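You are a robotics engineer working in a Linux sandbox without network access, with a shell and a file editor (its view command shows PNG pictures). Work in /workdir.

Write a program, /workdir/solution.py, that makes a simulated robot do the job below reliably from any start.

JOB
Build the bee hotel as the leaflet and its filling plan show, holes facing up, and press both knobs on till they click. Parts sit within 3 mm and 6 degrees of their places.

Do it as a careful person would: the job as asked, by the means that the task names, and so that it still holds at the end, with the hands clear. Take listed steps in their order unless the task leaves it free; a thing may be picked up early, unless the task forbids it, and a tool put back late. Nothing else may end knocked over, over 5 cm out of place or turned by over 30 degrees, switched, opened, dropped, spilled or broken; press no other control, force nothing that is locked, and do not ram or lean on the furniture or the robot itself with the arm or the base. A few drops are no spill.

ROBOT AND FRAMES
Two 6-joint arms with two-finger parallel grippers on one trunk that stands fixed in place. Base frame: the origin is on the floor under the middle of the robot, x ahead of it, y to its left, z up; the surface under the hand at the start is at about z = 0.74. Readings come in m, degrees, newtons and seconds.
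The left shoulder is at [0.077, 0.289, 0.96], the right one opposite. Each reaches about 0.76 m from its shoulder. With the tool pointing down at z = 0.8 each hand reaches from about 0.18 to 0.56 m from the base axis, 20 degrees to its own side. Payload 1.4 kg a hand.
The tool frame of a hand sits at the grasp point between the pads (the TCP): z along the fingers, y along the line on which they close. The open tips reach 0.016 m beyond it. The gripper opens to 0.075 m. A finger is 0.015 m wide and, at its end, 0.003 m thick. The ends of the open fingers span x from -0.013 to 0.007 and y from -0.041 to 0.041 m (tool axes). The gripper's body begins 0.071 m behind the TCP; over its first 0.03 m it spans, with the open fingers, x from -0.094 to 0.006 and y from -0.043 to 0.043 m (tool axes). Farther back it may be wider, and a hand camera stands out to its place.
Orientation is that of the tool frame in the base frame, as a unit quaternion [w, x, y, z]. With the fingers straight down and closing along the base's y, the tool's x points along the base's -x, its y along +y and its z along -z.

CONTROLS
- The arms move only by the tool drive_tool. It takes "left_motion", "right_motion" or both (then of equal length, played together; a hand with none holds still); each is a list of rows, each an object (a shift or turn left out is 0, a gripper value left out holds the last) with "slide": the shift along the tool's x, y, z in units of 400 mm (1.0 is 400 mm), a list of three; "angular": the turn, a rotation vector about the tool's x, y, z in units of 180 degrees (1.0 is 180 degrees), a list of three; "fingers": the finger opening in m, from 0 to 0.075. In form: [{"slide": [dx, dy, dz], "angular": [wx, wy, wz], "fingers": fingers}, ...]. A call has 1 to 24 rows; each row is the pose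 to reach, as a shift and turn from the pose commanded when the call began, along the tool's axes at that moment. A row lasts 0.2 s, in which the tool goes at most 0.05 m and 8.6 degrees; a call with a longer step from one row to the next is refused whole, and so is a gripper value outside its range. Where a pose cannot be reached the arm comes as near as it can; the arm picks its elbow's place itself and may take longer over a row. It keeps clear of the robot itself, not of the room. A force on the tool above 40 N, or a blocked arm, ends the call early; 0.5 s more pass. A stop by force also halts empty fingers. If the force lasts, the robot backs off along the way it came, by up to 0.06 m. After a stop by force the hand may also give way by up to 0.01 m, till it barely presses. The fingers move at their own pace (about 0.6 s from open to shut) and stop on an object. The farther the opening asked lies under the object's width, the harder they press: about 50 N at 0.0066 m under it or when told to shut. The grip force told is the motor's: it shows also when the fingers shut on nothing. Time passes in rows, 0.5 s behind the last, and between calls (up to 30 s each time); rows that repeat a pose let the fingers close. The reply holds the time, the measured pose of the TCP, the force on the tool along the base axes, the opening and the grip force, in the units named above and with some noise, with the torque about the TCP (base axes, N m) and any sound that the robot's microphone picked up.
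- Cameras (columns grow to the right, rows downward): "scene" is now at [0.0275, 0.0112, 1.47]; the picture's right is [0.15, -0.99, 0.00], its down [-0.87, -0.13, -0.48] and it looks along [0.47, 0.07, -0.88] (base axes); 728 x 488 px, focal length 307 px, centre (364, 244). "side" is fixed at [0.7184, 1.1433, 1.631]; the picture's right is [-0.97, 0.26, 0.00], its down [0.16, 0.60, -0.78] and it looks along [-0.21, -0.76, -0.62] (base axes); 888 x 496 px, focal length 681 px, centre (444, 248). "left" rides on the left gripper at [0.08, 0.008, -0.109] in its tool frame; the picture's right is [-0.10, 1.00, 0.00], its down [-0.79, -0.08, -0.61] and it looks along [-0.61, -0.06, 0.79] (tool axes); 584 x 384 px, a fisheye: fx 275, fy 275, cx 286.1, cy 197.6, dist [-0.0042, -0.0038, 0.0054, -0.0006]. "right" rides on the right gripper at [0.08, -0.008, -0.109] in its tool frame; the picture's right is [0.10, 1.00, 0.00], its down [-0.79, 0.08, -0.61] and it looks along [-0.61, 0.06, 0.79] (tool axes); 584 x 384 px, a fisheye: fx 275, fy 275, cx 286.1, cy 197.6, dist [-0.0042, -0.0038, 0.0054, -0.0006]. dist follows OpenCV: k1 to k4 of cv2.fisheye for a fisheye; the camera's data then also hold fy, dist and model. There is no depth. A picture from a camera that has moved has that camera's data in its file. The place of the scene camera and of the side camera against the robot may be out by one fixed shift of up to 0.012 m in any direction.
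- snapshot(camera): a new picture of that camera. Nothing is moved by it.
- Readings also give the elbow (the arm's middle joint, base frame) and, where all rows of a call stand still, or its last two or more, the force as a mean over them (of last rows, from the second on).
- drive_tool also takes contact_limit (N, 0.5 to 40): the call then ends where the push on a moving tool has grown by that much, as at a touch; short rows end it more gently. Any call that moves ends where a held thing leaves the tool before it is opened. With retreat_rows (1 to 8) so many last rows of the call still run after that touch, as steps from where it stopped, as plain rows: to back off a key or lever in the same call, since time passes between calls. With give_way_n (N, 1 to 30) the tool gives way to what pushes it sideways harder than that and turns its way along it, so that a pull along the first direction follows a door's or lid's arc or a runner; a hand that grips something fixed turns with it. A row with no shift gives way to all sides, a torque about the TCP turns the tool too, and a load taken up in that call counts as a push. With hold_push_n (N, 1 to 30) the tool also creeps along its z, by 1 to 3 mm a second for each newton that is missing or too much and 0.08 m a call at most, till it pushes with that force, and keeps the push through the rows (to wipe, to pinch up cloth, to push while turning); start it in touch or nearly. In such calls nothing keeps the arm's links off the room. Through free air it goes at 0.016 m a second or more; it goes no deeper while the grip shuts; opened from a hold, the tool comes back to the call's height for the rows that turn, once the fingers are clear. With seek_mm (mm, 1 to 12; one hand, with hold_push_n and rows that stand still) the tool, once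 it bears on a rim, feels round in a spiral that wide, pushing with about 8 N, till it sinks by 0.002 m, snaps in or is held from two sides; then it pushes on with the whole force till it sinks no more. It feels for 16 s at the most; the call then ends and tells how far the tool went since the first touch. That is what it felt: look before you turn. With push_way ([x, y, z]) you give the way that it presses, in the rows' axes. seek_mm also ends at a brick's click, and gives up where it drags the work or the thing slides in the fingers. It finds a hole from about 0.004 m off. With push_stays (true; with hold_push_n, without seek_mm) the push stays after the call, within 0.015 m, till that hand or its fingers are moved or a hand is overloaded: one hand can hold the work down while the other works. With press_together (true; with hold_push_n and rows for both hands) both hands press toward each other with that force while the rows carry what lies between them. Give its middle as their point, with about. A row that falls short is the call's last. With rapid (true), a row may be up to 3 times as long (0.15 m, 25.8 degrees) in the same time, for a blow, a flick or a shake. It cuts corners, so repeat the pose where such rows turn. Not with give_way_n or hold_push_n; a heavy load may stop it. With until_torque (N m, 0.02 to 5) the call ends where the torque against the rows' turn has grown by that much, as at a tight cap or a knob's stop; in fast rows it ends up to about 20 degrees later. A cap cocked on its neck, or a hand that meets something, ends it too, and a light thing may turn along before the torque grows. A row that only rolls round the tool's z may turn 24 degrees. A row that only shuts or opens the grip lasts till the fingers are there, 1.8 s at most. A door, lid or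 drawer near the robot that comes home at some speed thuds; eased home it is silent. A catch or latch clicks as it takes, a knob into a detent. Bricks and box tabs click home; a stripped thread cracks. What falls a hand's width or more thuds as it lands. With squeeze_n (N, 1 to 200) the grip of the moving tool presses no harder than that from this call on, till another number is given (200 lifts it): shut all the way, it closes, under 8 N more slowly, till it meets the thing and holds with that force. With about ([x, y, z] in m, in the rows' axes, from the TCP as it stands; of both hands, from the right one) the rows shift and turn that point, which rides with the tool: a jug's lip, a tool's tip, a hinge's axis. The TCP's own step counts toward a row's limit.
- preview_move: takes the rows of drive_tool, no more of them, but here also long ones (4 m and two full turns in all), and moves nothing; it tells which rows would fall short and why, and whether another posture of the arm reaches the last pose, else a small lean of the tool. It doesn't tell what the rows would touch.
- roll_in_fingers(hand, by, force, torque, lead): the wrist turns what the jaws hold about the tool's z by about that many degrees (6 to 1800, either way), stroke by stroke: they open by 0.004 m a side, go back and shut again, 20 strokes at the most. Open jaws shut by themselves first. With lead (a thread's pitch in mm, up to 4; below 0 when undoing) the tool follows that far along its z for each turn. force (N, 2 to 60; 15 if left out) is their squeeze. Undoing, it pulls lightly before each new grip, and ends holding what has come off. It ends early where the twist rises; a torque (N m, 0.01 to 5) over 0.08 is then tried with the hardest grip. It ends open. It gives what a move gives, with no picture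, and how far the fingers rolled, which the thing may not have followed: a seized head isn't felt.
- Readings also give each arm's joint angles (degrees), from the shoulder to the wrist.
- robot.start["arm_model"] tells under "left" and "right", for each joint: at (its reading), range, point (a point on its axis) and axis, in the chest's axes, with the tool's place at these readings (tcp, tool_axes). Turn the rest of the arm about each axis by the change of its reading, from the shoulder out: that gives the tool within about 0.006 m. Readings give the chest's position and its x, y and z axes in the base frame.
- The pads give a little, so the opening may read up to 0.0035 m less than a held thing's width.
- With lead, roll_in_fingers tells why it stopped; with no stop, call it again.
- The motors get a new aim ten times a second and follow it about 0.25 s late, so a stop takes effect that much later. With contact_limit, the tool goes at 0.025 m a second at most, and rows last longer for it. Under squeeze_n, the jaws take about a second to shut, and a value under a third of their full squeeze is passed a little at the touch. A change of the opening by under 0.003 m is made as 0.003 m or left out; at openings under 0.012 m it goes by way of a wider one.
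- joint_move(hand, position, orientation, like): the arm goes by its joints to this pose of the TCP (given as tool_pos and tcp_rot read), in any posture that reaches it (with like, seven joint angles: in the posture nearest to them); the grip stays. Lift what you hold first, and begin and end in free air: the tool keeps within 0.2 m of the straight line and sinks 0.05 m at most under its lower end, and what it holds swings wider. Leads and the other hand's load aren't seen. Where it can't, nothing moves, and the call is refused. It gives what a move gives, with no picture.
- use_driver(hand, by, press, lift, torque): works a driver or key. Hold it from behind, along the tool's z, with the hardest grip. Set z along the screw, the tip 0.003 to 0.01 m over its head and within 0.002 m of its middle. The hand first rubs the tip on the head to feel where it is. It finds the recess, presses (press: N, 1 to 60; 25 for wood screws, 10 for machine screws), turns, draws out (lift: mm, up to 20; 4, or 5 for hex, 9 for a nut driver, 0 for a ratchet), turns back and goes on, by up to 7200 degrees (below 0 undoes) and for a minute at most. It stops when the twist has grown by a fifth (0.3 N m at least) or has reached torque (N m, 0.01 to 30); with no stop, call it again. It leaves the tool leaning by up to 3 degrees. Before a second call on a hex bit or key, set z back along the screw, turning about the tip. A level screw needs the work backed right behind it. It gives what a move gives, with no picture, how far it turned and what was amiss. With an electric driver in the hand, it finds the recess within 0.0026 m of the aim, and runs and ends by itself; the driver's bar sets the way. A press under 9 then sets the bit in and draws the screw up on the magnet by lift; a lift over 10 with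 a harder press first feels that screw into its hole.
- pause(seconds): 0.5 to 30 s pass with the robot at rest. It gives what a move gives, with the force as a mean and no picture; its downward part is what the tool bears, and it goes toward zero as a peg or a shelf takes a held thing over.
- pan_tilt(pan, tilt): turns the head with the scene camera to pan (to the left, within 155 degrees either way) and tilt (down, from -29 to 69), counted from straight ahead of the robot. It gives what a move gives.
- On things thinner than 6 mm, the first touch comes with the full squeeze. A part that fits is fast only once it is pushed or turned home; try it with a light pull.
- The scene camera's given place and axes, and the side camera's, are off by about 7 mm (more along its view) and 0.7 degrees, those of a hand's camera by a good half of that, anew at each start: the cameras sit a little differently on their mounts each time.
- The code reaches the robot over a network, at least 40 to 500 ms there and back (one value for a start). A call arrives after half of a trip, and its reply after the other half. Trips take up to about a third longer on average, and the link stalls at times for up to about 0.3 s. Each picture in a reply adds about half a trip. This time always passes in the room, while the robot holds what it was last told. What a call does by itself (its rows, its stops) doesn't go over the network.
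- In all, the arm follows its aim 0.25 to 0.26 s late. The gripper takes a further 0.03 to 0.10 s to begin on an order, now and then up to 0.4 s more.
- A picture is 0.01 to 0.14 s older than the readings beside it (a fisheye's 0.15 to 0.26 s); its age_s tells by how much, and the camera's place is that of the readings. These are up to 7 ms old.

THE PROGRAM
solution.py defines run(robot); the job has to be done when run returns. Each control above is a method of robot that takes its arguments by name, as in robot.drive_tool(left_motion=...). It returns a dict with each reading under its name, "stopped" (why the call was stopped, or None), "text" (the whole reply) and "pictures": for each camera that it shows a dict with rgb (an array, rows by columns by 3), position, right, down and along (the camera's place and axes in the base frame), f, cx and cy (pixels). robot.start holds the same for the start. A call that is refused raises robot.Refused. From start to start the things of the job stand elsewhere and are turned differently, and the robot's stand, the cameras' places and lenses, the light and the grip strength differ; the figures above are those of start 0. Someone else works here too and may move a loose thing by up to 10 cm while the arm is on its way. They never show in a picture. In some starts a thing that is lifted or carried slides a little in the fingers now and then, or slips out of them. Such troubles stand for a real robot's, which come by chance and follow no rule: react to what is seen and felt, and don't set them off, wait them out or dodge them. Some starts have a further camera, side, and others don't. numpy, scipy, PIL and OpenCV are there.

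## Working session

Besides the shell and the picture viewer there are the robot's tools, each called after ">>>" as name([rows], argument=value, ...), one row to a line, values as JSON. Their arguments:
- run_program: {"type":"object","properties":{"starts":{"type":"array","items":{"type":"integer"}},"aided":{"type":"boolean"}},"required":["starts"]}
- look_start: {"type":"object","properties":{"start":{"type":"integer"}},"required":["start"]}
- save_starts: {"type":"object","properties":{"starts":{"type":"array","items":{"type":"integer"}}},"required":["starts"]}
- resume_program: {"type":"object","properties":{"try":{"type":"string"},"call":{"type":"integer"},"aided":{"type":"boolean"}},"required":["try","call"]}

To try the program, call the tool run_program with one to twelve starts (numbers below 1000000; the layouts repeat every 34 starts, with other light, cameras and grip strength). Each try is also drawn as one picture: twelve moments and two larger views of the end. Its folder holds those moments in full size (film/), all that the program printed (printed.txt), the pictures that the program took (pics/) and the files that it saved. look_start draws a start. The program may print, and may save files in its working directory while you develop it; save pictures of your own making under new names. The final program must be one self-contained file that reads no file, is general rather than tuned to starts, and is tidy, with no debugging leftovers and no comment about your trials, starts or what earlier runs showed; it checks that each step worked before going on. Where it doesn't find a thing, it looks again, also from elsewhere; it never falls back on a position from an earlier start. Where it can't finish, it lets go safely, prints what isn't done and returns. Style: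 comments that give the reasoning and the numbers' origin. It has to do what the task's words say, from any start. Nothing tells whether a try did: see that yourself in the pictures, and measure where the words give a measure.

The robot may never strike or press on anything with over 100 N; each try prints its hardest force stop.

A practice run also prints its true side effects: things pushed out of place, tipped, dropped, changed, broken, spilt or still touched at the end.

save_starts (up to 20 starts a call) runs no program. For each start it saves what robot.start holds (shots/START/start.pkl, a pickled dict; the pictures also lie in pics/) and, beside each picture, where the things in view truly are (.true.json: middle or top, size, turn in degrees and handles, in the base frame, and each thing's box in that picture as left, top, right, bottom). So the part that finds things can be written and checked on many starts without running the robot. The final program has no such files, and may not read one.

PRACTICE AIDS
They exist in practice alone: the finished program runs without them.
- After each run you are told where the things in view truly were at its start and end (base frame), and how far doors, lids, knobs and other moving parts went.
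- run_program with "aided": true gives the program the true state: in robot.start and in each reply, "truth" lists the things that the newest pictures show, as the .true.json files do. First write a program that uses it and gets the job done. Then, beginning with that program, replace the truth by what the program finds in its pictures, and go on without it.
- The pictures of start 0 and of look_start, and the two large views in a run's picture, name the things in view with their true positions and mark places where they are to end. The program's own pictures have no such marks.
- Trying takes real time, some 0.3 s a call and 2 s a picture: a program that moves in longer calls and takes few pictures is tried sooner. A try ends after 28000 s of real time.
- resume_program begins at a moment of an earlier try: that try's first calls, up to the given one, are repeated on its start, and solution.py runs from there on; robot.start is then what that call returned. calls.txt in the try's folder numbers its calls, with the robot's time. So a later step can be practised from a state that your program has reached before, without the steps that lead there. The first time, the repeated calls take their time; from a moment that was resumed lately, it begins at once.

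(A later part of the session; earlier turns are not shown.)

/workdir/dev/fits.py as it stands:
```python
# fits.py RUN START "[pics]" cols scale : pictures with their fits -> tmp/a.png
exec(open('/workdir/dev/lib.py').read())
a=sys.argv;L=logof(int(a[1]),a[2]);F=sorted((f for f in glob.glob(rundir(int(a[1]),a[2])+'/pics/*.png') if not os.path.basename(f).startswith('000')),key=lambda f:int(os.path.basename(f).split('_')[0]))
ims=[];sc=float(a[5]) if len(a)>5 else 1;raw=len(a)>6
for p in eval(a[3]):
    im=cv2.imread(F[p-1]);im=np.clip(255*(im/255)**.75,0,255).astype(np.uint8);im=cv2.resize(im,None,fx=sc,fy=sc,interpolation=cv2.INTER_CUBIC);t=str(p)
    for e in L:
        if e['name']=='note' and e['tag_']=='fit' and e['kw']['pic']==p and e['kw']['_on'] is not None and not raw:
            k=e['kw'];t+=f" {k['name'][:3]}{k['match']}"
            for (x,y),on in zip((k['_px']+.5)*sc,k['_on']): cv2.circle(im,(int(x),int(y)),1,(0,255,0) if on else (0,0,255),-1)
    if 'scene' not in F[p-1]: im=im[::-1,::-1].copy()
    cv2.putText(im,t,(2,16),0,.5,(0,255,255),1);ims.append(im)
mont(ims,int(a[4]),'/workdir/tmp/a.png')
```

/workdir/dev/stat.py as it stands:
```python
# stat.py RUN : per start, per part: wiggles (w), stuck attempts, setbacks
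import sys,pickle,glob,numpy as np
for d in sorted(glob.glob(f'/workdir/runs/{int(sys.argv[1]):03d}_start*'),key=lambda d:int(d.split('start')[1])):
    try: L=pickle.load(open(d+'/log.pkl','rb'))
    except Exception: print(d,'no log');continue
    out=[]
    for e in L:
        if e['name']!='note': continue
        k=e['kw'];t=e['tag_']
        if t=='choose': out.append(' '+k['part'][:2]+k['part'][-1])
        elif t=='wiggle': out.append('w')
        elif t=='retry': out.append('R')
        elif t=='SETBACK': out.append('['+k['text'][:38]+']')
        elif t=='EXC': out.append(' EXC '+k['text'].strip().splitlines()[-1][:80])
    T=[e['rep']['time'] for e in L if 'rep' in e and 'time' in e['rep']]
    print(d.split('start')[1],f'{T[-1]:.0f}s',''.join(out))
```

>>> run_program(starts=[115,104,105,108,91,95,120,121,122,123,124,125])

```text
start 115: the program ran to its end; ended at 1437 s after 497 calls; force stops 0; side effects: none; picture: runs/021_start115/film.png
truly, at the start (base frame, m): long divider middle [0.191, -0.205, 0.776], turned -100.0 degrees; short divider middle [0.276, -0.22, 0.776], turned -100.0 degrees; long divider middle [0.234, -0.212, 0.776], turned -100.0 degrees; short divider middle [0.318, -0.228, 0.776], turned -100.0 degrees; drilled block middle [0.4, -0.151, 0.782], turned -1.0 degrees; clay block middle [0.603, 0.304, 0.782], turned 98.0 degrees; drilled block middle [0.49, -0.368, 0.782], turned 42.0 degrees; reed bundle middle [0.527, -0.292, 0.782], turned 90.0 degrees; drilled log middle [0.401, -0.294, 0.783], turned -16.0 degrees; reed bundle middle [0.355, -0.412, 0.782], turned -156.0 degrees; drilled log middle [0.544, 0.439, 0.783], turned -176.0 degrees; reed bundle middle [0.524, -0.206, 0.782], turned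 34.0 degrees; drilled block middle [0.43, 0.595, 0.782], turned 7.0 degrees; bird guard middle [0.317, 0.302, 0.754], turned -89.0 degrees; red knob middle [0.243, 0.503, 0.751], turned -116.0 degrees; red knob middle [0.388, 0.472, 0.751], turned 132.0 degrees
truly, at the end (base frame, m): long divider middle [0.389, 0.05, 0.778], turned -90.0 degrees; short divider middle [0.36, 0.079, 0.778], turned 180.0 degrees; long divider middle [0.331, 0.05, 0.778], turned -90.0 degrees; short divider middle [0.361, 0.021, 0.778], turned 180.0 degrees; drilled block middle [0.303, -0.009, 0.79], turned 90.0 degrees; clay block middle [0.301, 0.051, 0.79], turned 0.0 degrees; drilled block middle [0.303, 0.108, 0.79], turned 90.0 degrees; reed bundle middle [0.361, -0.007, 0.79], turned 122.0 degrees; drilled log middle [0.359, 0.05, 0.79], turned -18.0 degrees; reed bundle middle [0.361, 0.108, 0.79], turned 167.0 degrees; drilled log middle [0.416, 0.109, 0.791], turned -158.0 degrees; reed bundle middle [0.419, 0.05, 0.79], turned 71.0 degrees; drilled block middle [0.418, -0.009, 0.79], turned 0.0 degrees; bird guard middle [0.36, 0.049, 0.859], turned -90.0 degrees; red knob middle [0.36, -0.056, 0.869], turned 56.0 degrees; red knob middle [0.36, 0.156, 0.869], turned 3.0 degrees
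logs: log 2 is not where it was
The bee hotel is built and both knobs have clicked.

start 104: the program ran to its end; ended at 1381 s after 504 calls; force stops 0; side effects: none; picture: runs/021_start104/film.png
truly, at the start (base frame, m): long divider middle [0.204, -0.471, 0.776], turned -90.0 degrees; short divider middle [0.29, -0.471, 0.776], turned -90.0 degrees; long divider middle [0.247, -0.471, 0.776], turned -90.0 degrees; short divider middle [0.333, -0.471, 0.776], turned -90.0 degrees; drilled block middle [0.411, -0.562, 0.782], turned -5.0 degrees; clay block middle [0.442, 0.013, 0.782], turned 5.0 degrees; drilled block middle [0.38, -0.625, 0.782], turned -89.0 degrees; reed bundle middle [0.484, -0.536, 0.782], turned -163.0 degrees; drilled log middle [0.431, -0.316, 0.783], turned -82.0 degrees; reed bundle middle [0.465, -0.409, 0.782], turned 145.0 degrees; drilled log middle [0.353, 0.299, 0.783], turned 34.0 degrees; reed bundle middle [0.527, -0.319, 0.782], turned -144.0 degrees; drilled block middle [0.551, 0.186, 0.782], turned -174.0 degrees; bird guard middle [0.284, 0.128, 0.754], turned -90.0 degrees; red knob middle [0.582, 0.257, 0.751], turned 141.0 degrees; red knob middle [0.223, 0.368, 0.751], turned 53.0 degrees
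truly, at the end (base frame, m): long divider middle [0.389, -0.15, 0.778], turned 90.0 degrees; short divider middle [0.359, -0.121, 0.778], turned 0.0 degrees; long divider middle [0.331, -0.15, 0.778], turned 90.0 degrees; short divider middle [0.36, -0.179, 0.778], turned 0.0 degrees; drilled block middle [0.418, -0.209, 0.79], turned 90.0 degrees; clay block middle [0.303, -0.151, 0.79], turned 0.0 degrees; drilled block middle [0.303, -0.209, 0.79], turned 90.0 degrees; reed bundle middle [0.361, -0.093, 0.79], turned -111.0 degrees; drilled log middle [0.359, -0.149, 0.79], turned -101.0 degrees; reed bundle middle [0.417, -0.149, 0.79], turned 146.0 degrees; drilled log middle [0.417, -0.092, 0.791], turned -97.0 degrees; reed bundle middle [0.362, -0.208, 0.79], turned -153.0 degrees; drilled block middle [0.303, -0.091, 0.79], turned 90.0 degrees; bird guard middle [0.36, -0.151, 0.859], turned -90.0 degrees; red knob middle [0.36, -0.044, 0.869], turned 44.0 degrees; red knob middle [0.36, -0.256, 0.869], turned 99.0 degrees
short dividers: short 2 has slid in the fingers
The bee hotel is built and both knobs have clicked.

start 105: the program ran to its end; ended at 1593 s after 541 calls; force stops 0; side effects: none; picture: runs/021_start105/film.png
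truly, at the start (base frame, m): long divider middle [0.291, -0.481, 0.776], turned -63.0 degrees; short divider middle [0.368, -0.443, 0.776], turned -63.0 degrees; long divider middle [0.329, -0.462, 0.776], turned -63.0 degrees; short divider middle [0.406, -0.423, 0.776], turned -63.0 degrees; drilled block middle [0.505, -0.453, 0.782], turned 86.0 degrees; clay block middle [0.545, 0.116, 0.782], turned -106.0 degrees; drilled block middle [0.498, -0.375, 0.782], turned 8.0 degrees; reed bundle middle [0.51, -0.538, 0.782], turned -47.0 degrees; drilled log middle [0.569, -0.446, 0.783], turned -101.0 degrees; reed bundle middle [0.483, -0.622, 0.782], turned 69.0 degrees; drilled log middle [0.668, 0.112, 0.783], turned 1.0 degrees; reed bundle middle [0.259, -0.273, 0.782], turned -92.0 degrees; drilled block middle [0.693, 0.265, 0.782], turned -60.0 degrees; bird guard middle [0.351, 0.149, 0.754], turned 90.0 degrees; red knob middle [0.393, 0.335, 0.751], turned -169.0 degrees; red knob middle [0.305, 0.338, 0.751], turned -59.0 degrees
truly, at the end (base frame, m): long divider middle [0.439, -0.15, 0.778], turned 90.0 degrees; short divider middle [0.41, -0.12, 0.778], turned -1.0 degrees; long divider middle [0.381, -0.149, 0.778], turned 90.0 degrees; short divider middle [0.41, -0.179, 0.778], turned 0.0 degrees; drilled block middle [0.352, -0.091, 0.79], turned 180.0 degrees; clay block middle [0.353, -0.149, 0.79], turned -180.0 degrees; drilled block middle [0.468, -0.209, 0.79], turned 180.0 degrees; reed bundle middle [0.411, -0.208, 0.79], turned 47.0 degrees; drilled log middle [0.409, -0.148, 0.79], turned -91.0 degrees; reed bundle middle [0.41, -0.091, 0.79], turned 64.0 degrees; drilled log middle [0.468, -0.093, 0.791], turned -23.0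 degrees; reed bundle middle [0.469, -0.151, 0.79], turned -84.0 degrees; drilled block middle [0.352, -0.209, 0.79], turned -90.0 degrees; bird guard middle [0.41, -0.151, 0.859], turned 90.0 degrees; red knob middle [0.41, -0.044, 0.869], turned -152.0 degrees; red knob middle [0.41, -0.256, 0.869], turned -125.0 degrees
clay and drilled blocks: the right arm's move was cut short (stopped in row 9 (right hand): the held thing left the tool)
The bee hotel is built and both knobs have clicked.

start 108: the program ran to its end; ended at 497 s after 163 calls; force stops 1, the hardest at 40 N; side effects: none; picture: runs/021_start108/film.png
truly, at the start (base frame, m): long divider middle [0.235, -0.2, 0.776], turned -128.0 degrees; short divider middle [0.303, -0.253, 0.776], turned -128.0 degrees; long divider middle [0.269, -0.227, 0.776], turned -128.0 degrees; short divider middle [0.337, -0.279, 0.776], turned -128.0 degrees; drilled block middle [0.456, -0.164, 0.782], turned 32.0 degrees; clay block middle [0.449, 0.256, 0.782], turned -123.0 degrees; drilled block middle [0.436, -0.301, 0.782], turned -168.0 degrees; reed bundle middle [0.456, -0.427, 0.782], turned 179.0 degrees; drilled log middle [0.517, -0.282, 0.783], turned 161.0 degrees; reed bundle middle [0.388, -0.424, 0.782], turned -74.0 degrees; drilled log middle [0.465, 0.53, 0.783], turned 173.0 degrees; reed bundle middle [0.202, 0.041, 0.782], turned -9.0 degrees; drilled block middle [0.567, 0.497, 0.782], turned -50.0 degrees; bird guard middle [0.306, 0.319, 0.754], turned -93.0 degrees; red knob middle [0.323, 0.605, 0.751], turned 51.0 degrees; red knob middle [0.515, 0.255, 0.751], turned -104.0 degrees
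truly, at the end (base frame, m): long divider middle [0.389, 0.05, 0.778], turned -90.0 degrees; short divider middle [0.328, -0.273, 0.792], turned -127.0 degrees; long divider middle [0.331, 0.049, 0.778], turned -90.0 degrees; short divider middle [0.339, -0.279, 0.776], turned -127.0 degrees; drilled block middle [0.456, -0.164, 0.782], turned 32.0 degrees; clay block middle [0.449, 0.256, 0.782], turned -123.0 degrees; drilled block middle [0.436, -0.301, 0.782], turned -168.0 degrees; reed bundle middle [0.456, -0.427, 0.782], turned 179.0 degrees; drilled log middle [0.517, -0.282, 0.783], turned 161.0 degrees; reed bundle middle [0.388, -0.424, 0.782], turned -74.0 degrees; drilled log middle [0.465, 0.53, 0.783], turned 173.0 degrees; reed bundle middle [0.202, 0.041, 0.782], turned -9.0 degrees; drilled block middle [0.567, 0.497, 0.782], turned -50.0 degrees; bird guard middle [0.306, 0.319, 0.754], turned -93.0 degrees; red knob middle [0.323, 0.605, 0.751], turned 51.0 degrees; red knob middle [0.515, 0.255, 0.751], turned -104.0 degrees
short dividers: the right arm's move was cut short (stopped in row 13 (right hand): the held thing left the tool)
short dividers: the fingers missed short 2
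short dividers: short 2 is not where it was
short dividers: something keeps the hand from short 2
short dividers: short 2 is not where it was
short dividers: short 2 is not where it was
short dividers: the right arm's move was cut short (stopped in row 20 (right hand): the force on the tool passed its limit at 40 N (the readings are from after the stop))
Not done: short dividers, clay and drilled blocks, logs, reed bundles, bird guard, knobs

start 91: the program ran to its end; ended at 1481 s after 521 calls; force stops 0; side effects: none; picture: runs/021_start91/film.png
truly, at the start (base frame, m): long divider middle [0.317, -0.386, 0.776], turned -97.0 degrees; short divider middle [0.403, -0.397, 0.776], turned -97.0 degrees; long divider middle [0.36, -0.391, 0.776], turned -97.0 degrees; short divider middle [0.445, -0.402, 0.776], turned -97.0 degrees; drilled block middle [0.51, -0.407, 0.782], turned -90.0 degrees; clay block middle [0.605, 0.205, 0.782], turned 11.0 degrees; drilled block middle [0.432, -0.258, 0.782], turned -99.0 degrees; reed bundle middle [0.543, -0.531, 0.782], turned 127.0 degrees; drilled log middle [0.316, -0.238, 0.783], turned 138.0 degrees; reed bundle middle [0.619, -0.441, 0.782], turned 20.0 degrees; drilled log middle [0.521, 0.32, 0.783], turned -4.0 degrees; reed bundle middle [0.442, -0.573, 0.782], turned -119.0 degrees; drilled block middle [0.729, 0.263, 0.782], turned 31.0 degrees; bird guard middle [0.368, 0.184, 0.754], turned -85.0 degrees; red knob middle [0.446, 0.365, 0.751], turned -92.0 degrees; red knob middle [0.697, 0.137, 0.751], turned 14.0 degrees
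truly, at the end (base frame, m): long divider middle [0.49, -0.099, 0.778], turned 89.0 degrees; short divider middle [0.461, -0.07, 0.778], turned -1.0 degrees; long divider middle [0.432, -0.099, 0.778], turned 89.0 degrees; short divider middle [0.461, -0.128, 0.778], turned 179.0 degrees; drilled block middle [0.401, -0.156, 0.79], turned -91.0 degrees; clay block middle [0.404, -0.099, 0.79], turned -91.0 degrees; drilled block middle [0.519, -0.158, 0.79], turned 179.0 degrees; reed bundle middle [0.52, -0.1, 0.79], turned -98.0 degrees; drilled log middle [0.459, -0.1, 0.79], turned 72.0 degrees; reed bundle middle [0.461, -0.04, 0.79], turned 41.0 degrees; drilled log middle [0.518, -0.041, 0.791], turned -97.0 degrees; reed bundle middle [0.46, -0.156, 0.79], turned 24.0 degrees; drilled block middle [0.404, -0.041, 0.79], turned -89.0 degrees; bird guard middle [0.461, -0.098, 0.859], turned -91.0 degrees; red knob middle [0.462, 0.007, 0.869], turned -149.0 degrees; red knob middle [0.46, -0.205, 0.869], turned -75.0 degrees
The bee hotel is built and both knobs have clicked.

start 95: the program ran to its end; ended at 1378 s after 475 calls; force stops 0; side effects: none; picture: runs/021_start95/film.png
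truly, at the start (base frame, m): long divider middle [0.204, -0.222, 0.776], turned -94.0 degrees; short divider middle [0.289, -0.228, 0.776], turned -94.0 degrees; long divider middle [0.247, -0.225, 0.776], turned -94.0 degrees; short divider middle [0.332, -0.231, 0.776], turned -94.0 degrees; drilled block middle [0.388, -0.397, 0.782], turned -65.0 degrees; clay block middle [0.47, 0.332, 0.782], turned 147.0 degrees; drilled block middle [0.294, -0.36, 0.782], turned -101.0 degrees; reed bundle middle [0.415, -0.148, 0.782], turned -31.0 degrees; drilled log middle [0.202, 0.018, 0.783], turned -46.0 degrees; reed bundle middle [0.417, -0.29, 0.782], turned -67.0 degrees; drilled log middle [0.43, 0.562, 0.783], turned 178.0 degrees; reed bundle middle [0.511, -0.203, 0.782], turned -171.0 degrees; drilled block middle [0.481, 0.454, 0.782], turned -85.0 degrees; bird guard middle [0.293, 0.318, 0.754], turned -94.0 degrees; red knob middle [0.206, 0.493, 0.751], turned 76.0 degrees; red knob middle [0.409, 0.502, 0.751], turned 130.0 degrees
truly, at the end (base frame, m): long divider middle [0.389, 0.05, 0.778], turned -90.0 degrees; short divider middle [0.36, 0.079, 0.778], turned 180.0 degrees; long divider middle [0.33, 0.05, 0.778], turned -90.0 degrees; short divider middle [0.36, 0.02, 0.778], turned 180.0 degrees; drilled block middle [0.302, 0.107, 0.79], turned 90.0 degrees; clay block middle [0.301, 0.051, 0.79], turned 0.0 degrees; drilled block middle [0.302, -0.009, 0.79], turned 90.0 degrees; reed bundle middle [0.418, 0.05, 0.79], turned -130.0 degrees; drilled log middle [0.36, 0.05, 0.79], turned -51.0 degrees; reed bundle middle [0.36, 0.107, 0.79], turned -29.0 degrees; drilled log middle [0.418, 0.107, 0.791], turned 173.0 degrees; reed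 bundle middle [0.361, -0.009, 0.79], turned -145.0 degrees; drilled block middle [0.419, -0.009, 0.79], turned -90.0 degrees; bird guard middle [0.36, 0.049, 0.859], turned 90.0 degrees; red knob middle [0.36, 0.156, 0.869], turned -175.0 degrees; red knob middle [0.36, -0.056, 0.869], turned 3.0 degrees
logs: log 1 is not where it was
The bee hotel is built and both knobs have clicked.

start 120: the program ran to its end; ended at 1288 s after 467 calls; force stops 0; side effects: none; picture: runs/021_start120/film.png
truly, at the start (base frame, m): long divider middle [0.246, -0.347, 0.776], turned -92.0 degrees; short divider middle [0.332, -0.35, 0.776], turned -92.0 degrees; long divider middle [0.289, -0.348, 0.776], turned -92.0 degrees; short divider middle [0.375, -0.351, 0.776], turned -92.0 degrees; drilled block middle [0.443, -0.375, 0.782], turned -64.0 degrees; clay block middle [0.524, 0.208, 0.782], turned 52.0 degrees; drilled block middle [0.576, -0.217, 0.782], turned 10.0 degrees; reed bundle middle [0.571, -0.439, 0.782], turned -43.0 degrees; drilled log middle [0.446, -0.261, 0.783], turned 25.0 degrees; reed bundle middle [0.549, -0.335, 0.782], turned 93.0 degrees; drilled log middle [0.523, 0.465, 0.783], turned -20.0 degrees; reed bundle middle [0.491, -0.551, 0.782], turned 113.0 degrees; drilled block middle [0.688, 0.242, 0.782], turned -17.0 degrees; bird guard middle [0.35, 0.217, 0.754], turned -99.0 degrees; red knob middle [0.344, 0.493, 0.751], turned 29.0 degrees; red knob middle [0.545, 0.346, 0.751], turned 49.0 degrees
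truly, at the end (base frame, m): long divider middle [0.439, -0.05, 0.778], turned 90.0 degrees; short divider middle [0.41, -0.021, 0.778], turned 0.0 degrees; long divider middle [0.381, -0.049, 0.778], turned -90.0 degrees; short divider middle [0.41, -0.079, 0.778], turned 0.0 degrees; drilled block middle [0.353, 0.008, 0.79], turned 0.0 degrees; clay block middle [0.353, -0.049, 0.79], turned 0.0 degrees; drilled block middle [0.351, -0.106, 0.79], turned 90.0 degrees; reed bundle middle [0.41, -0.109, 0.79], turned 56.0 degrees; drilled log middle [0.41, -0.051, 0.79], turned 57.0 degrees; reed bundle middle [0.467, -0.049, 0.79], turned -146.0 degrees; drilled log middle [0.468, 0.008, 0.791], turned -94.0 degrees; reed bundle middle [0.409, 0.01, 0.79], turned 169.0 degrees; drilled block middle [0.469, -0.108, 0.79], turned -90.0 degrees; bird guard middle [0.409, -0.05, 0.859], turned -90.0 degrees; red knob middle [0.41, -0.156, 0.869], turned -111.0 degrees; red knob middle [0.41, 0.056, 0.869], turned -17.0 degrees
The bee hotel is built and both knobs have clicked.

start 121: the program ran to its end; ended at 1413 s after 512 calls; force stops 0; side effects: none; picture: runs/021_start121/film.png
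truly, at the start (base frame, m): long divider middle [0.293, -0.367, 0.776], turned -82.0 degrees; short divider middle [0.378, -0.356, 0.776], turned -82.0 degrees; long divider middle [0.335, -0.362, 0.776], turned -82.0 degrees; short divider middle [0.421, -0.35, 0.776], turned -82.0 degrees; drilled block middle [0.309, -0.086, 0.782], turned 159.0 degrees; clay block middle [0.575, 0.156, 0.782], turned 22.0 degrees; drilled block middle [0.59, -0.317, 0.782], turned 80.0 degrees; reed bundle middle [0.354, -0.224, 0.782], turned -71.0 degrees; drilled log middle [0.514, -0.407, 0.783], turned -116.0 degrees; reed bundle middle [0.604, -0.445, 0.782], turned 57.0 degrees; drilled log middle [0.388, 0.396, 0.783], turned 71.0 degrees; reed bundle middle [0.511, -0.266, 0.782], turned -128.0 degrees; drilled block middle [0.688, 0.295, 0.782], turned -4.0 degrees; bird guard middle [0.396, 0.223, 0.754], turned -96.0 degrees; red knob middle [0.536, 0.383, 0.751], turned -5.0 degrees; red knob middle [0.365, 0.506, 0.751], turned 87.0 degrees
truly, at the end (base frame, m): long divider middle [0.489, -0.049, 0.778], turned 90.0 degrees; short divider middle [0.459, -0.02, 0.778], turned 0.0 degrees; long divider middle [0.431, -0.049, 0.778], turned 90.0 degrees; short divider middle [0.46, -0.078, 0.778], turned 0.0 degrees; drilled block middle [0.518, -0.106, 0.79], turned -180.0 degrees; clay block middle [0.403, -0.049, 0.79], turned -90.0 degrees; drilled block middle [0.402, 0.009, 0.79], turned -180.0 degrees; reed bundle middle [0.459, 0.009, 0.79], turned -142.0 degrees; drilled log middle [0.459, -0.048, 0.79], turned 158.0 degrees; reed bundle middle [0.461, -0.109, 0.79], turned 49.0 degrees; drilled log middle [0.516, 0.009, 0.791], turned -8.0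 degrees; reed bundle middle [0.517, -0.048, 0.79], turned -10.0 degrees; drilled block middle [0.401, -0.107, 0.79], turned 0.0 degrees; bird guard middle [0.46, -0.05, 0.859], turned -90.0 degrees; red knob middle [0.46, -0.156, 0.869], turned -100.0 degrees; red knob middle [0.46, 0.056, 0.869], turned -30.0 degrees
logs: log 2 is not where it was
The bee hotel is built and both knobs have clicked.

start 122: the program ran to its end; ended at 1484 s after 493 calls; force stops 0; side effects: none; picture: runs/021_start122/film.png
truly, at the start (base frame, m): long divider middle [0.303, -0.25, 0.776], turned -102.0 degrees; short divider middle [0.387, -0.268, 0.776], turned -102.0 degrees; long divider middle [0.345, -0.259, 0.776], turned -102.0 degrees; short divider middle [0.429, -0.276, 0.776], turned -102.0 degrees; drilled block middle [0.551, -0.381, 0.782], turned -71.0 degrees; clay block middle [0.567, 0.22, 0.782], turned -22.0 degrees; drilled block middle [0.559, -0.229, 0.782], turned -100.0 degrees; reed bundle middle [0.528, -0.304, 0.782], turned -66.0 degrees; drilled log middle [0.402, -0.44, 0.783], turned -59.0 degrees; reed bundle middle [0.497, -0.516, 0.782], turned 27.0 degrees; drilled log middle [0.555, 0.392, 0.783], turned -177.0 degrees; reed bundle middle [0.551, -0.159, 0.782], turned -160.0 degrees; drilled block middle [0.595, 0.502, 0.782], turned -35.0 degrees; bird guard middle [0.421, 0.264, 0.754], turned -89.0 degrees; red knob middle [0.402, 0.455, 0.751], turned 95.0 degrees; red knob middle [0.287, 0.089, 0.751], turned -129.0 degrees
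truly, at the end (base frame, m): long divider middle [0.488, 0.0, 0.778], turned -90.0 degrees; short divider middle [0.46, 0.029, 0.778], turned 180.0 degrees; long divider middle [0.43, 0.0, 0.778], turned -90.0 degrees; short divider middle [0.46, -0.029, 0.778], turned 180.0 degrees; drilled block middle [0.401, -0.059, 0.79], turned -91.0 degrees; clay block middle [0.401, -0.001, 0.79], turned -90.0 degrees; drilled block middle [0.518, -0.059, 0.79], turned -180.0 degrees; reed bundle middle [0.459, 0.059, 0.79], turned 55.0 degrees; drilled log middle [0.458, -0.001, 0.79], turned 6.0 degrees; reed bundle middle [0.517, 0.0, 0.79], turned 167.0 degrees; drilled log middle [0.517, 0.057, 0.791], turned 86.0 degrees; reed bundle middle [0.46, -0.058, 0.79], turned -128.0 degrees; drilled block middle [0.401, 0.058, 0.79], turned -180.0 degrees; bird guard middle [0.46, -0.001, 0.859], turned -90.0 degrees; red knob middle [0.46, 0.106, 0.869], turned -29.0 degrees; red knob middle [0.46, -0.106, 0.869], turned -103.0 degrees
clay and drilled blocks: the left arm's move was cut short (stopped in row 15 (left hand): the held thing left the tool)
The bee hotel is built and both knobs have clicked.

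start 123: the program ran to its end; ended at 1386 s after 491 calls; force stops 0; side effects: none; picture: runs/021_start123/film.png
truly, at the start (base frame, m): long divider middle [0.293, -0.405, 0.776], turned -89.0 degrees; short divider middle [0.379, -0.404, 0.776], turned -89.0 degrees; long divider middle [0.336, -0.405, 0.776], turned -89.0 degrees; short divider middle [0.422, -0.404, 0.776], turned -89.0 degrees; drilled block middle [0.38, -0.543, 0.782], turned -169.0 degrees; clay block middle [0.512, 0.078, 0.782], turned -58.0 degrees; drilled block middle [0.265, -0.241, 0.782], turned -174.0 degrees; reed bundle middle [0.53, -0.531, 0.782], turned 32.0 degrees; drilled log middle [0.459, -0.268, 0.783], turned -45.0 degrees; reed bundle middle [0.567, -0.399, 0.782], turned 159.0 degrees; drilled log middle [0.51, 0.333, 0.783], turned 19.0 degrees; reed bundle middle [0.558, -0.269, 0.782], turned 18.0 degrees; drilled block middle [0.508, 0.241, 0.782], turned -148.0 degrees; bird guard middle [0.35, 0.157, 0.754], turned -93.0 degrees; red knob middle [0.566, 0.176, 0.751], turned 149.0 degrees; red knob middle [0.382, 0.323, 0.751], turned 13.0 degrees
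truly, at the end (base frame, m): long divider middle [0.439, -0.1, 0.778], turned 90.0 degrees; short divider middle [0.41, -0.071, 0.778], turned -1.0 degrees; long divider middle [0.381, -0.099, 0.778], turned 90.0 degrees; short divider middle [0.41, -0.129, 0.778], turned -1.0 degrees; drilled block middle [0.353, -0.159, 0.79], turned 0.0 degrees; clay block middle [0.353, -0.098, 0.79], turned -90.0 degrees; drilled block middle [0.468, -0.159, 0.79], turned 180.0 degrees; reed bundle middle [0.468, -0.102, 0.79], turned 168.0 degrees; drilled log middle [0.409, -0.1, 0.79], turned -27.0 degrees; reed bundle middle [0.411, -0.157, 0.79], turned -165.0 degrees; drilled log middle [0.466, -0.042, 0.791], turned -15.0 degrees; reed bundle middle [0.411, -0.041, 0.79], turned 135.0 degrees; drilled block middle [0.352, -0.041, 0.79], turned 90.0 degrees; bird guard middle [0.41, -0.101, 0.859], turned -90.0 degrees; red knob middle [0.41, 0.006, 0.869], turned 148.0 degrees; red knob middle [0.41, -0.206, 0.869], turned 151.0 degrees
The bee hotel is built and both knobs have clicked.

start 124: the program ran to its end; ended at 1306 s after 469 calls; force stops 0; side effects: none; picture: runs/021_start124/film.png
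truly, at the start (base frame, m): long divider middle [0.229, -0.26, 0.776], turned -93.0 degrees; short divider middle [0.315, -0.265, 0.776], turned -93.0 degrees; long divider middle [0.272, -0.263, 0.776], turned -93.0 degrees; short divider middle [0.358, -0.268, 0.776], turned -93.0 degrees; drilled block middle [0.494, -0.149, 0.782], turned -174.0 degrees; clay block middle [0.19, 0.45, 0.782], turned -62.0 degrees; drilled block middle [0.306, -0.119, 0.782], turned -176.0 degrees; reed bundle middle [0.471, -0.364, 0.782], turned 87.0 degrees; drilled log middle [0.412, -0.121, 0.783], turned -102.0 degrees; reed bundle middle [0.39, -0.416, 0.782], turned 45.0 degrees; drilled log middle [0.554, 0.526, 0.783], turned 145.0 degrees; reed bundle middle [0.454, -0.231, 0.782], turned 173.0 degrees; drilled block middle [0.311, 0.497, 0.782], turned -19.0 degrees; bird guard middle [0.377, 0.3, 0.754], turned -163.0 degrees; red knob middle [0.391, 0.476, 0.751], turned -121.0 degrees; red knob middle [0.495, 0.452, 0.751], turned 44.0 degrees
truly, at the end (base frame, m): long divider middle [0.389, 0.05, 0.778], turned -90.0 degrees; short divider middle [0.36, 0.079, 0.778], turned 179.0 degrees; long divider middle [0.331, 0.05, 0.778], turned 90.0 degrees; short divider middle [0.36, 0.021, 0.778], turned 180.0 degrees; drilled block middle [0.302, 0.108, 0.79], turned -90.0 degrees; clay block middle [0.302, 0.052, 0.79], turned 180.0 degrees; drilled block middle [0.302, -0.007, 0.79], turned -90.0 degrees; reed bundle middle [0.417, 0.051, 0.79], turned -143.0 degrees; drilled log middle [0.36, 0.049, 0.79], turned -99.0 degrees; reed bundle middle [0.359, -0.008, 0.79], turned 100.0 degrees; drilled log middle [0.416, 0.106, 0.791], turned 55.0 degrees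; reed bundle middle [0.359, 0.109, 0.79], turned -158.0 degrees; drilled block middle [0.417, -0.008, 0.79], turned -90.0 degrees; bird guard middle [0.359, 0.05, 0.859], turned 90.0 degrees; red knob middle [0.36, -0.056, 0.869], turned 126.0 degrees; red knob middle [0.36, 0.156, 0.869], turned -59.0 degrees
The bee hotel is built and both knobs have clicked.

start 125: the program ran to its end; ended at 1541 s after 534 calls; force stops 0; side effects: none; picture: runs/021_start125/film.png
truly, at the start (base frame, m): long divider middle [0.317, -0.386, 0.776], turned -97.0 degrees; short divider middle [0.403, -0.397, 0.776], turned -97.0 degrees; long divider middle [0.36, -0.391, 0.776], turned -97.0 degrees; short divider middle [0.445, -0.402, 0.776], turned -97.0 degrees; drilled block middle [0.51, -0.407, 0.782], turned -90.0 degrees; clay block middle [0.605, 0.205, 0.782], turned 11.0 degrees; drilled block middle [0.432, -0.258, 0.782], turned -99.0 degrees; reed bundle middle [0.543, -0.531, 0.782], turned 127.0 degrees; drilled log middle [0.316, -0.238, 0.783], turned 138.0 degrees; reed bundle middle [0.619, -0.441, 0.782], turned 20.0 degrees; drilled log middle [0.521, 0.32, 0.783], turned -4.0 degrees; reed bundle middle [0.442, -0.573, 0.782], turned -119.0 degrees; drilled block middle [0.729, 0.263, 0.782], turned 31.0 degrees; bird guard middle [0.368, 0.184, 0.754], turned -85.0 degrees; red knob middle [0.446, 0.365, 0.751], turned -92.0 degrees; red knob middle [0.697, 0.137, 0.751], turned 14.0 degrees
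truly, at the end (base frame, m): long divider middle [0.489, -0.099, 0.778], turned 90.0 degrees; short divider middle [0.461, -0.07, 0.778], turned -1.0 degrees; long divider middle [0.432, -0.099, 0.778], turned 90.0 degrees; short divider middle [0.461, -0.128, 0.778], turned 179.0 degrees; drilled block middle [0.404, -0.158, 0.79], turned 0.0 degrees; clay block middle [0.404, -0.098, 0.79], turned -90.0 degrees; drilled block middle [0.518, -0.157, 0.79], turned 180.0 degrees; reed bundle middle [0.52, -0.1, 0.79], turned -100.0 degrees; drilled log middle [0.459, -0.098, 0.79], turned 174.0 degrees; reed bundle middle [0.461, -0.158, 0.79], turned 42.0 degrees; drilled log middle [0.518, -0.041, 0.791], turned -97.0 degrees; reed bundle middle [0.461, -0.041, 0.79], turned 26.0 degrees; drilled block middle [0.403, -0.04, 0.79], turned -90.0 degrees; bird guard middle [0.461, -0.099, 0.859], turned -91.0 degrees; red knob middle [0.461, 0.007, 0.869], turned -149.0 degrees; red knob middle [0.46, -0.205, 0.869], turned 94.0 degrees
logs: log 2 is not where it was
The bee hotel is built and both knobs have clicked.
```

```bash
cd /workdir; python3 dev/stat.py 21; python3 dev/show.py 21 108 85 200
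```

```text
91 1481s  lo2 lo1 sh1 sh2 bl1 bl3 cly bl2 bl2 lo2 lo1 re2w re1 re3 gud kn1w kn2 kn2
95 1378s  lo2 lo1w sh1 sh2 cly bl1 bl2 bl3 lo1[log 1 is not where it was] lo2 lo1 re2 re1 re3 gud kn1 kn2w
104 1381s  lo1 lo2 sh2[short 2 has slid in the fingers] sh1 sh2 cly bl1 bl2 bl3 lo2 lo1 re1 re2w re3 gudw kn1w kn2 kn2
105 1593s  lo1 lo2 sh2 sh1w bl2[the right arm's move was cut short (st] bl2 bl3 cly bl2 bl1 bl1 lo2 lo1 re1 re2 re3 gud kn2 kn1 kn1
108 497s  lo2 lo1 sh1[the right arm's move was cut short (st] sh2[the fingers missed short 2] sh2[short 2 is not where it was] sh2[something keeps the hand from short 2] sh2[short 2 is not where it was] sh2[short 2 is not where it was] sh2[the right arm's move was cut short (st]
115 1437s  lo2 lo1 sh1 sh2 bl1 bl2 bl3 cly lo1 lo2[log 2 is not where it was] lo2 re1ww re2 re3 gudw kn1 kn2
120 1288s  lo1 lo2 sh2 sh1 cly bl2 bl3 bl1 lo1ww lo2 re3 re2 re1 gudw kn1 kn2
121 1413s  lo2 lo1 sh2 sh1w bl2 cly bl3 bl1 lo2[log 2 is not where it was] lo1 lo2 re1 re3 re2 gudww kn2w kn1 kn1
122 1484s  lo2 lo1 sh1 sh2w cly[the left arm's move was cut short (sto] bl3 bl2 cly bl1 lo2 lo1 re1 re3 re2 gudww kn1w kn2
123 1386s  lo1 lo2 sh2 sh1 clyw bl1 bl2 bl3 lo2 lo1 re1w re2 re3 gud kn2 kn1 kn1
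124 1306s  lo2 lo1 sh2 sh1 bl1 bl2 bl3 cly lo2 lo1 re1 re2 re3 gud kn1 kn2
125 1541s  lo2 lo1 sh2 sh1 bl1 bl3 cly bl2 bl2 lo2[log 2 is not where it was] lo2 lo1 re1 re2 re3 gud kn1w kn2 kn2
85 p18r rack:0.73 short1:0.82
87 grip short 1 width=11.0 [0.4 0.3 -0.5 -0.1 0.2 0.1]
88 SHORT stopped in row 13 (right hand): the held thing left the tool; the commanded pose is now th
88 SETBACK the right arm's move was cut short (stopped in row 13 (right hand): the held thing left the tool)
93 p19s short1:0.77 reeds3:0.73
93 choose short 2 hand=1 pitch=15.0 i=3 n=9 take=14.0 leave=9.0 to=house lie=1.0
96 p20r rack:0.65 short2:0.81
98 p21r rack:0.55 short2:0.57
100 grip short 2 width=23.2 [-1.2 2.2 -0.1 -0.2 -0.3 -0.3]
101 SETBACK the fingers missed short 2
107 p22s reeds3:0.74
107 choose short 2 hand=1 pitch=24.0 i=4 n=9 take=13.7 leave=8.8 to=house lie=1.0
110 p23r rack:0.71 short2:0.62
112 p24r rack:0.67 short2:0.54
112 SETBACK short 2 is not where it was
118 p25s reeds3:0.77
118 missing ['short 1']
118 choose short 2 hand=1 pitch=15.0 i=3 n=9 take=12.0 leave=9.0 to=house lie=1.0
121 p26r rack:0.76 short2:0.63
123 p27r rack:0.64 short2:0.77
124 SETBACK something keeps the hand from short 2
130 p28s reeds3:0.80
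130 choose short 2 hand=1 pitch=24.0 i=4 n=9 take=11.7 leave=8.9 to=house lie=1.0
133 p29r rack:0.57 short2:0.63*
135 p30r rack:0.60 short2:0.42
135 SETBACK short 2 is not where it was
141 p31s reeds3:0.74
141 missing ['short 1']
141 choose short 2 hand=1 pitch=15.0 i=3 n=9 take=10.0 leave=9.0 to=house lie=1.0
144 p32r rack:0.68 short2:0.70*
146 p33r rack:0.59 short2:0.55*
146 SETBACK short 2 is not where it was
152 p34s reeds3:0.80
152 missing ['short 1']
152 choose short 2 hand=1 pitch=24.0 i=4 n=9 take=9.7 leave=8.9 to=house lie=1.0
155 p35r rack:0.60 short2:0.93
157 p36r rack:0.68 short2:0.77
158 SHORT stopped in row 20 (right hand): the force on the tool passed its limit at 40 N (the readin
158 SETBACK the right arm's move was cut short (stopped in row 20 (right hand): the force on the tool passed its limit at 40 N (the readings are from after the stop))
```

View /workdir/runs/021_start108/film.png

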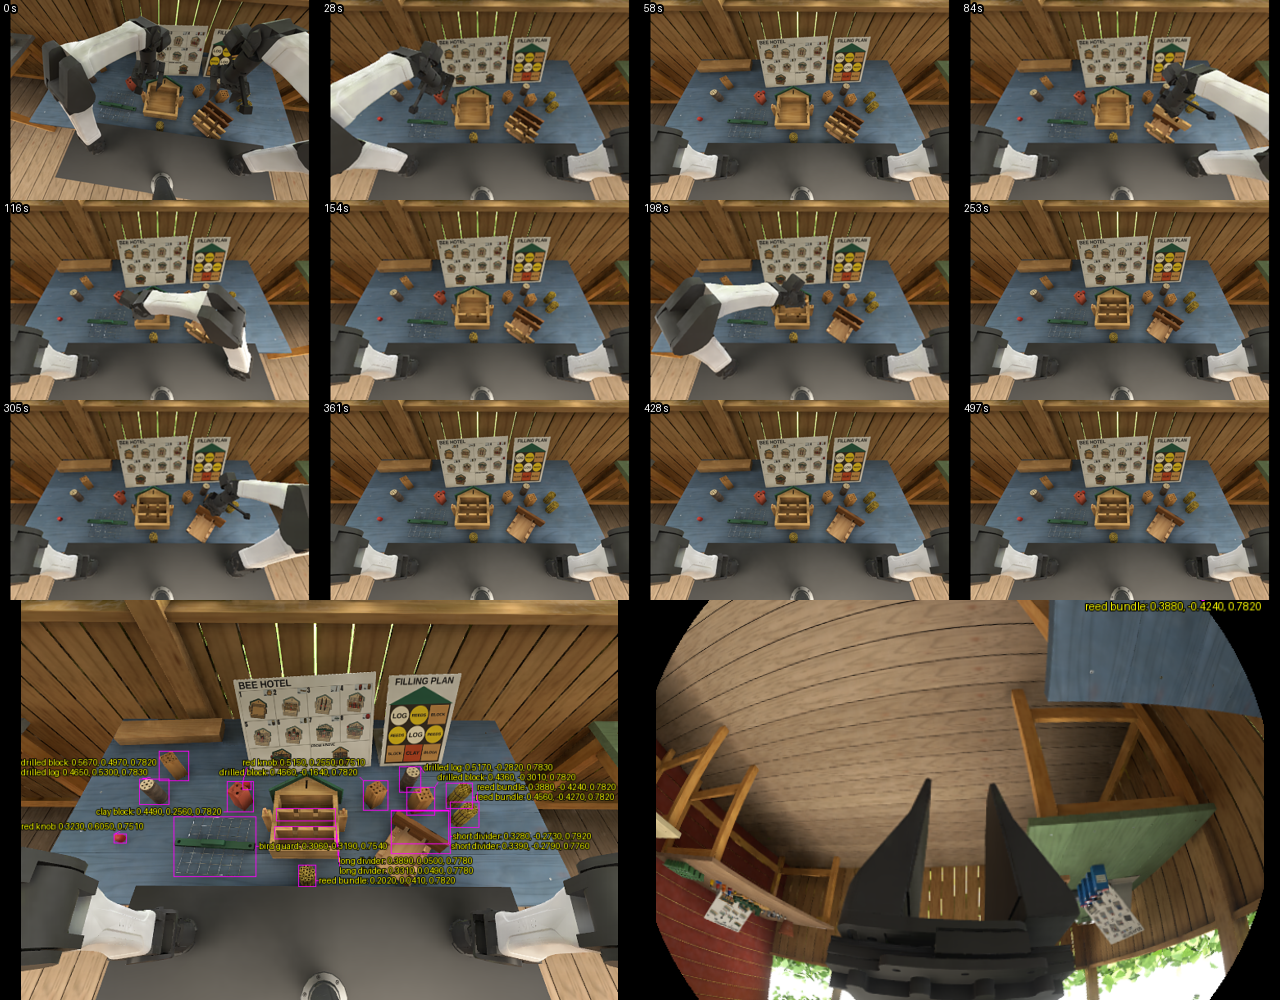

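```bash
cd /workdir && python3 dev/fits.py 21 108 "[18,20,21,23,24,35]" 3 0.9
```

```text
(no output)
```

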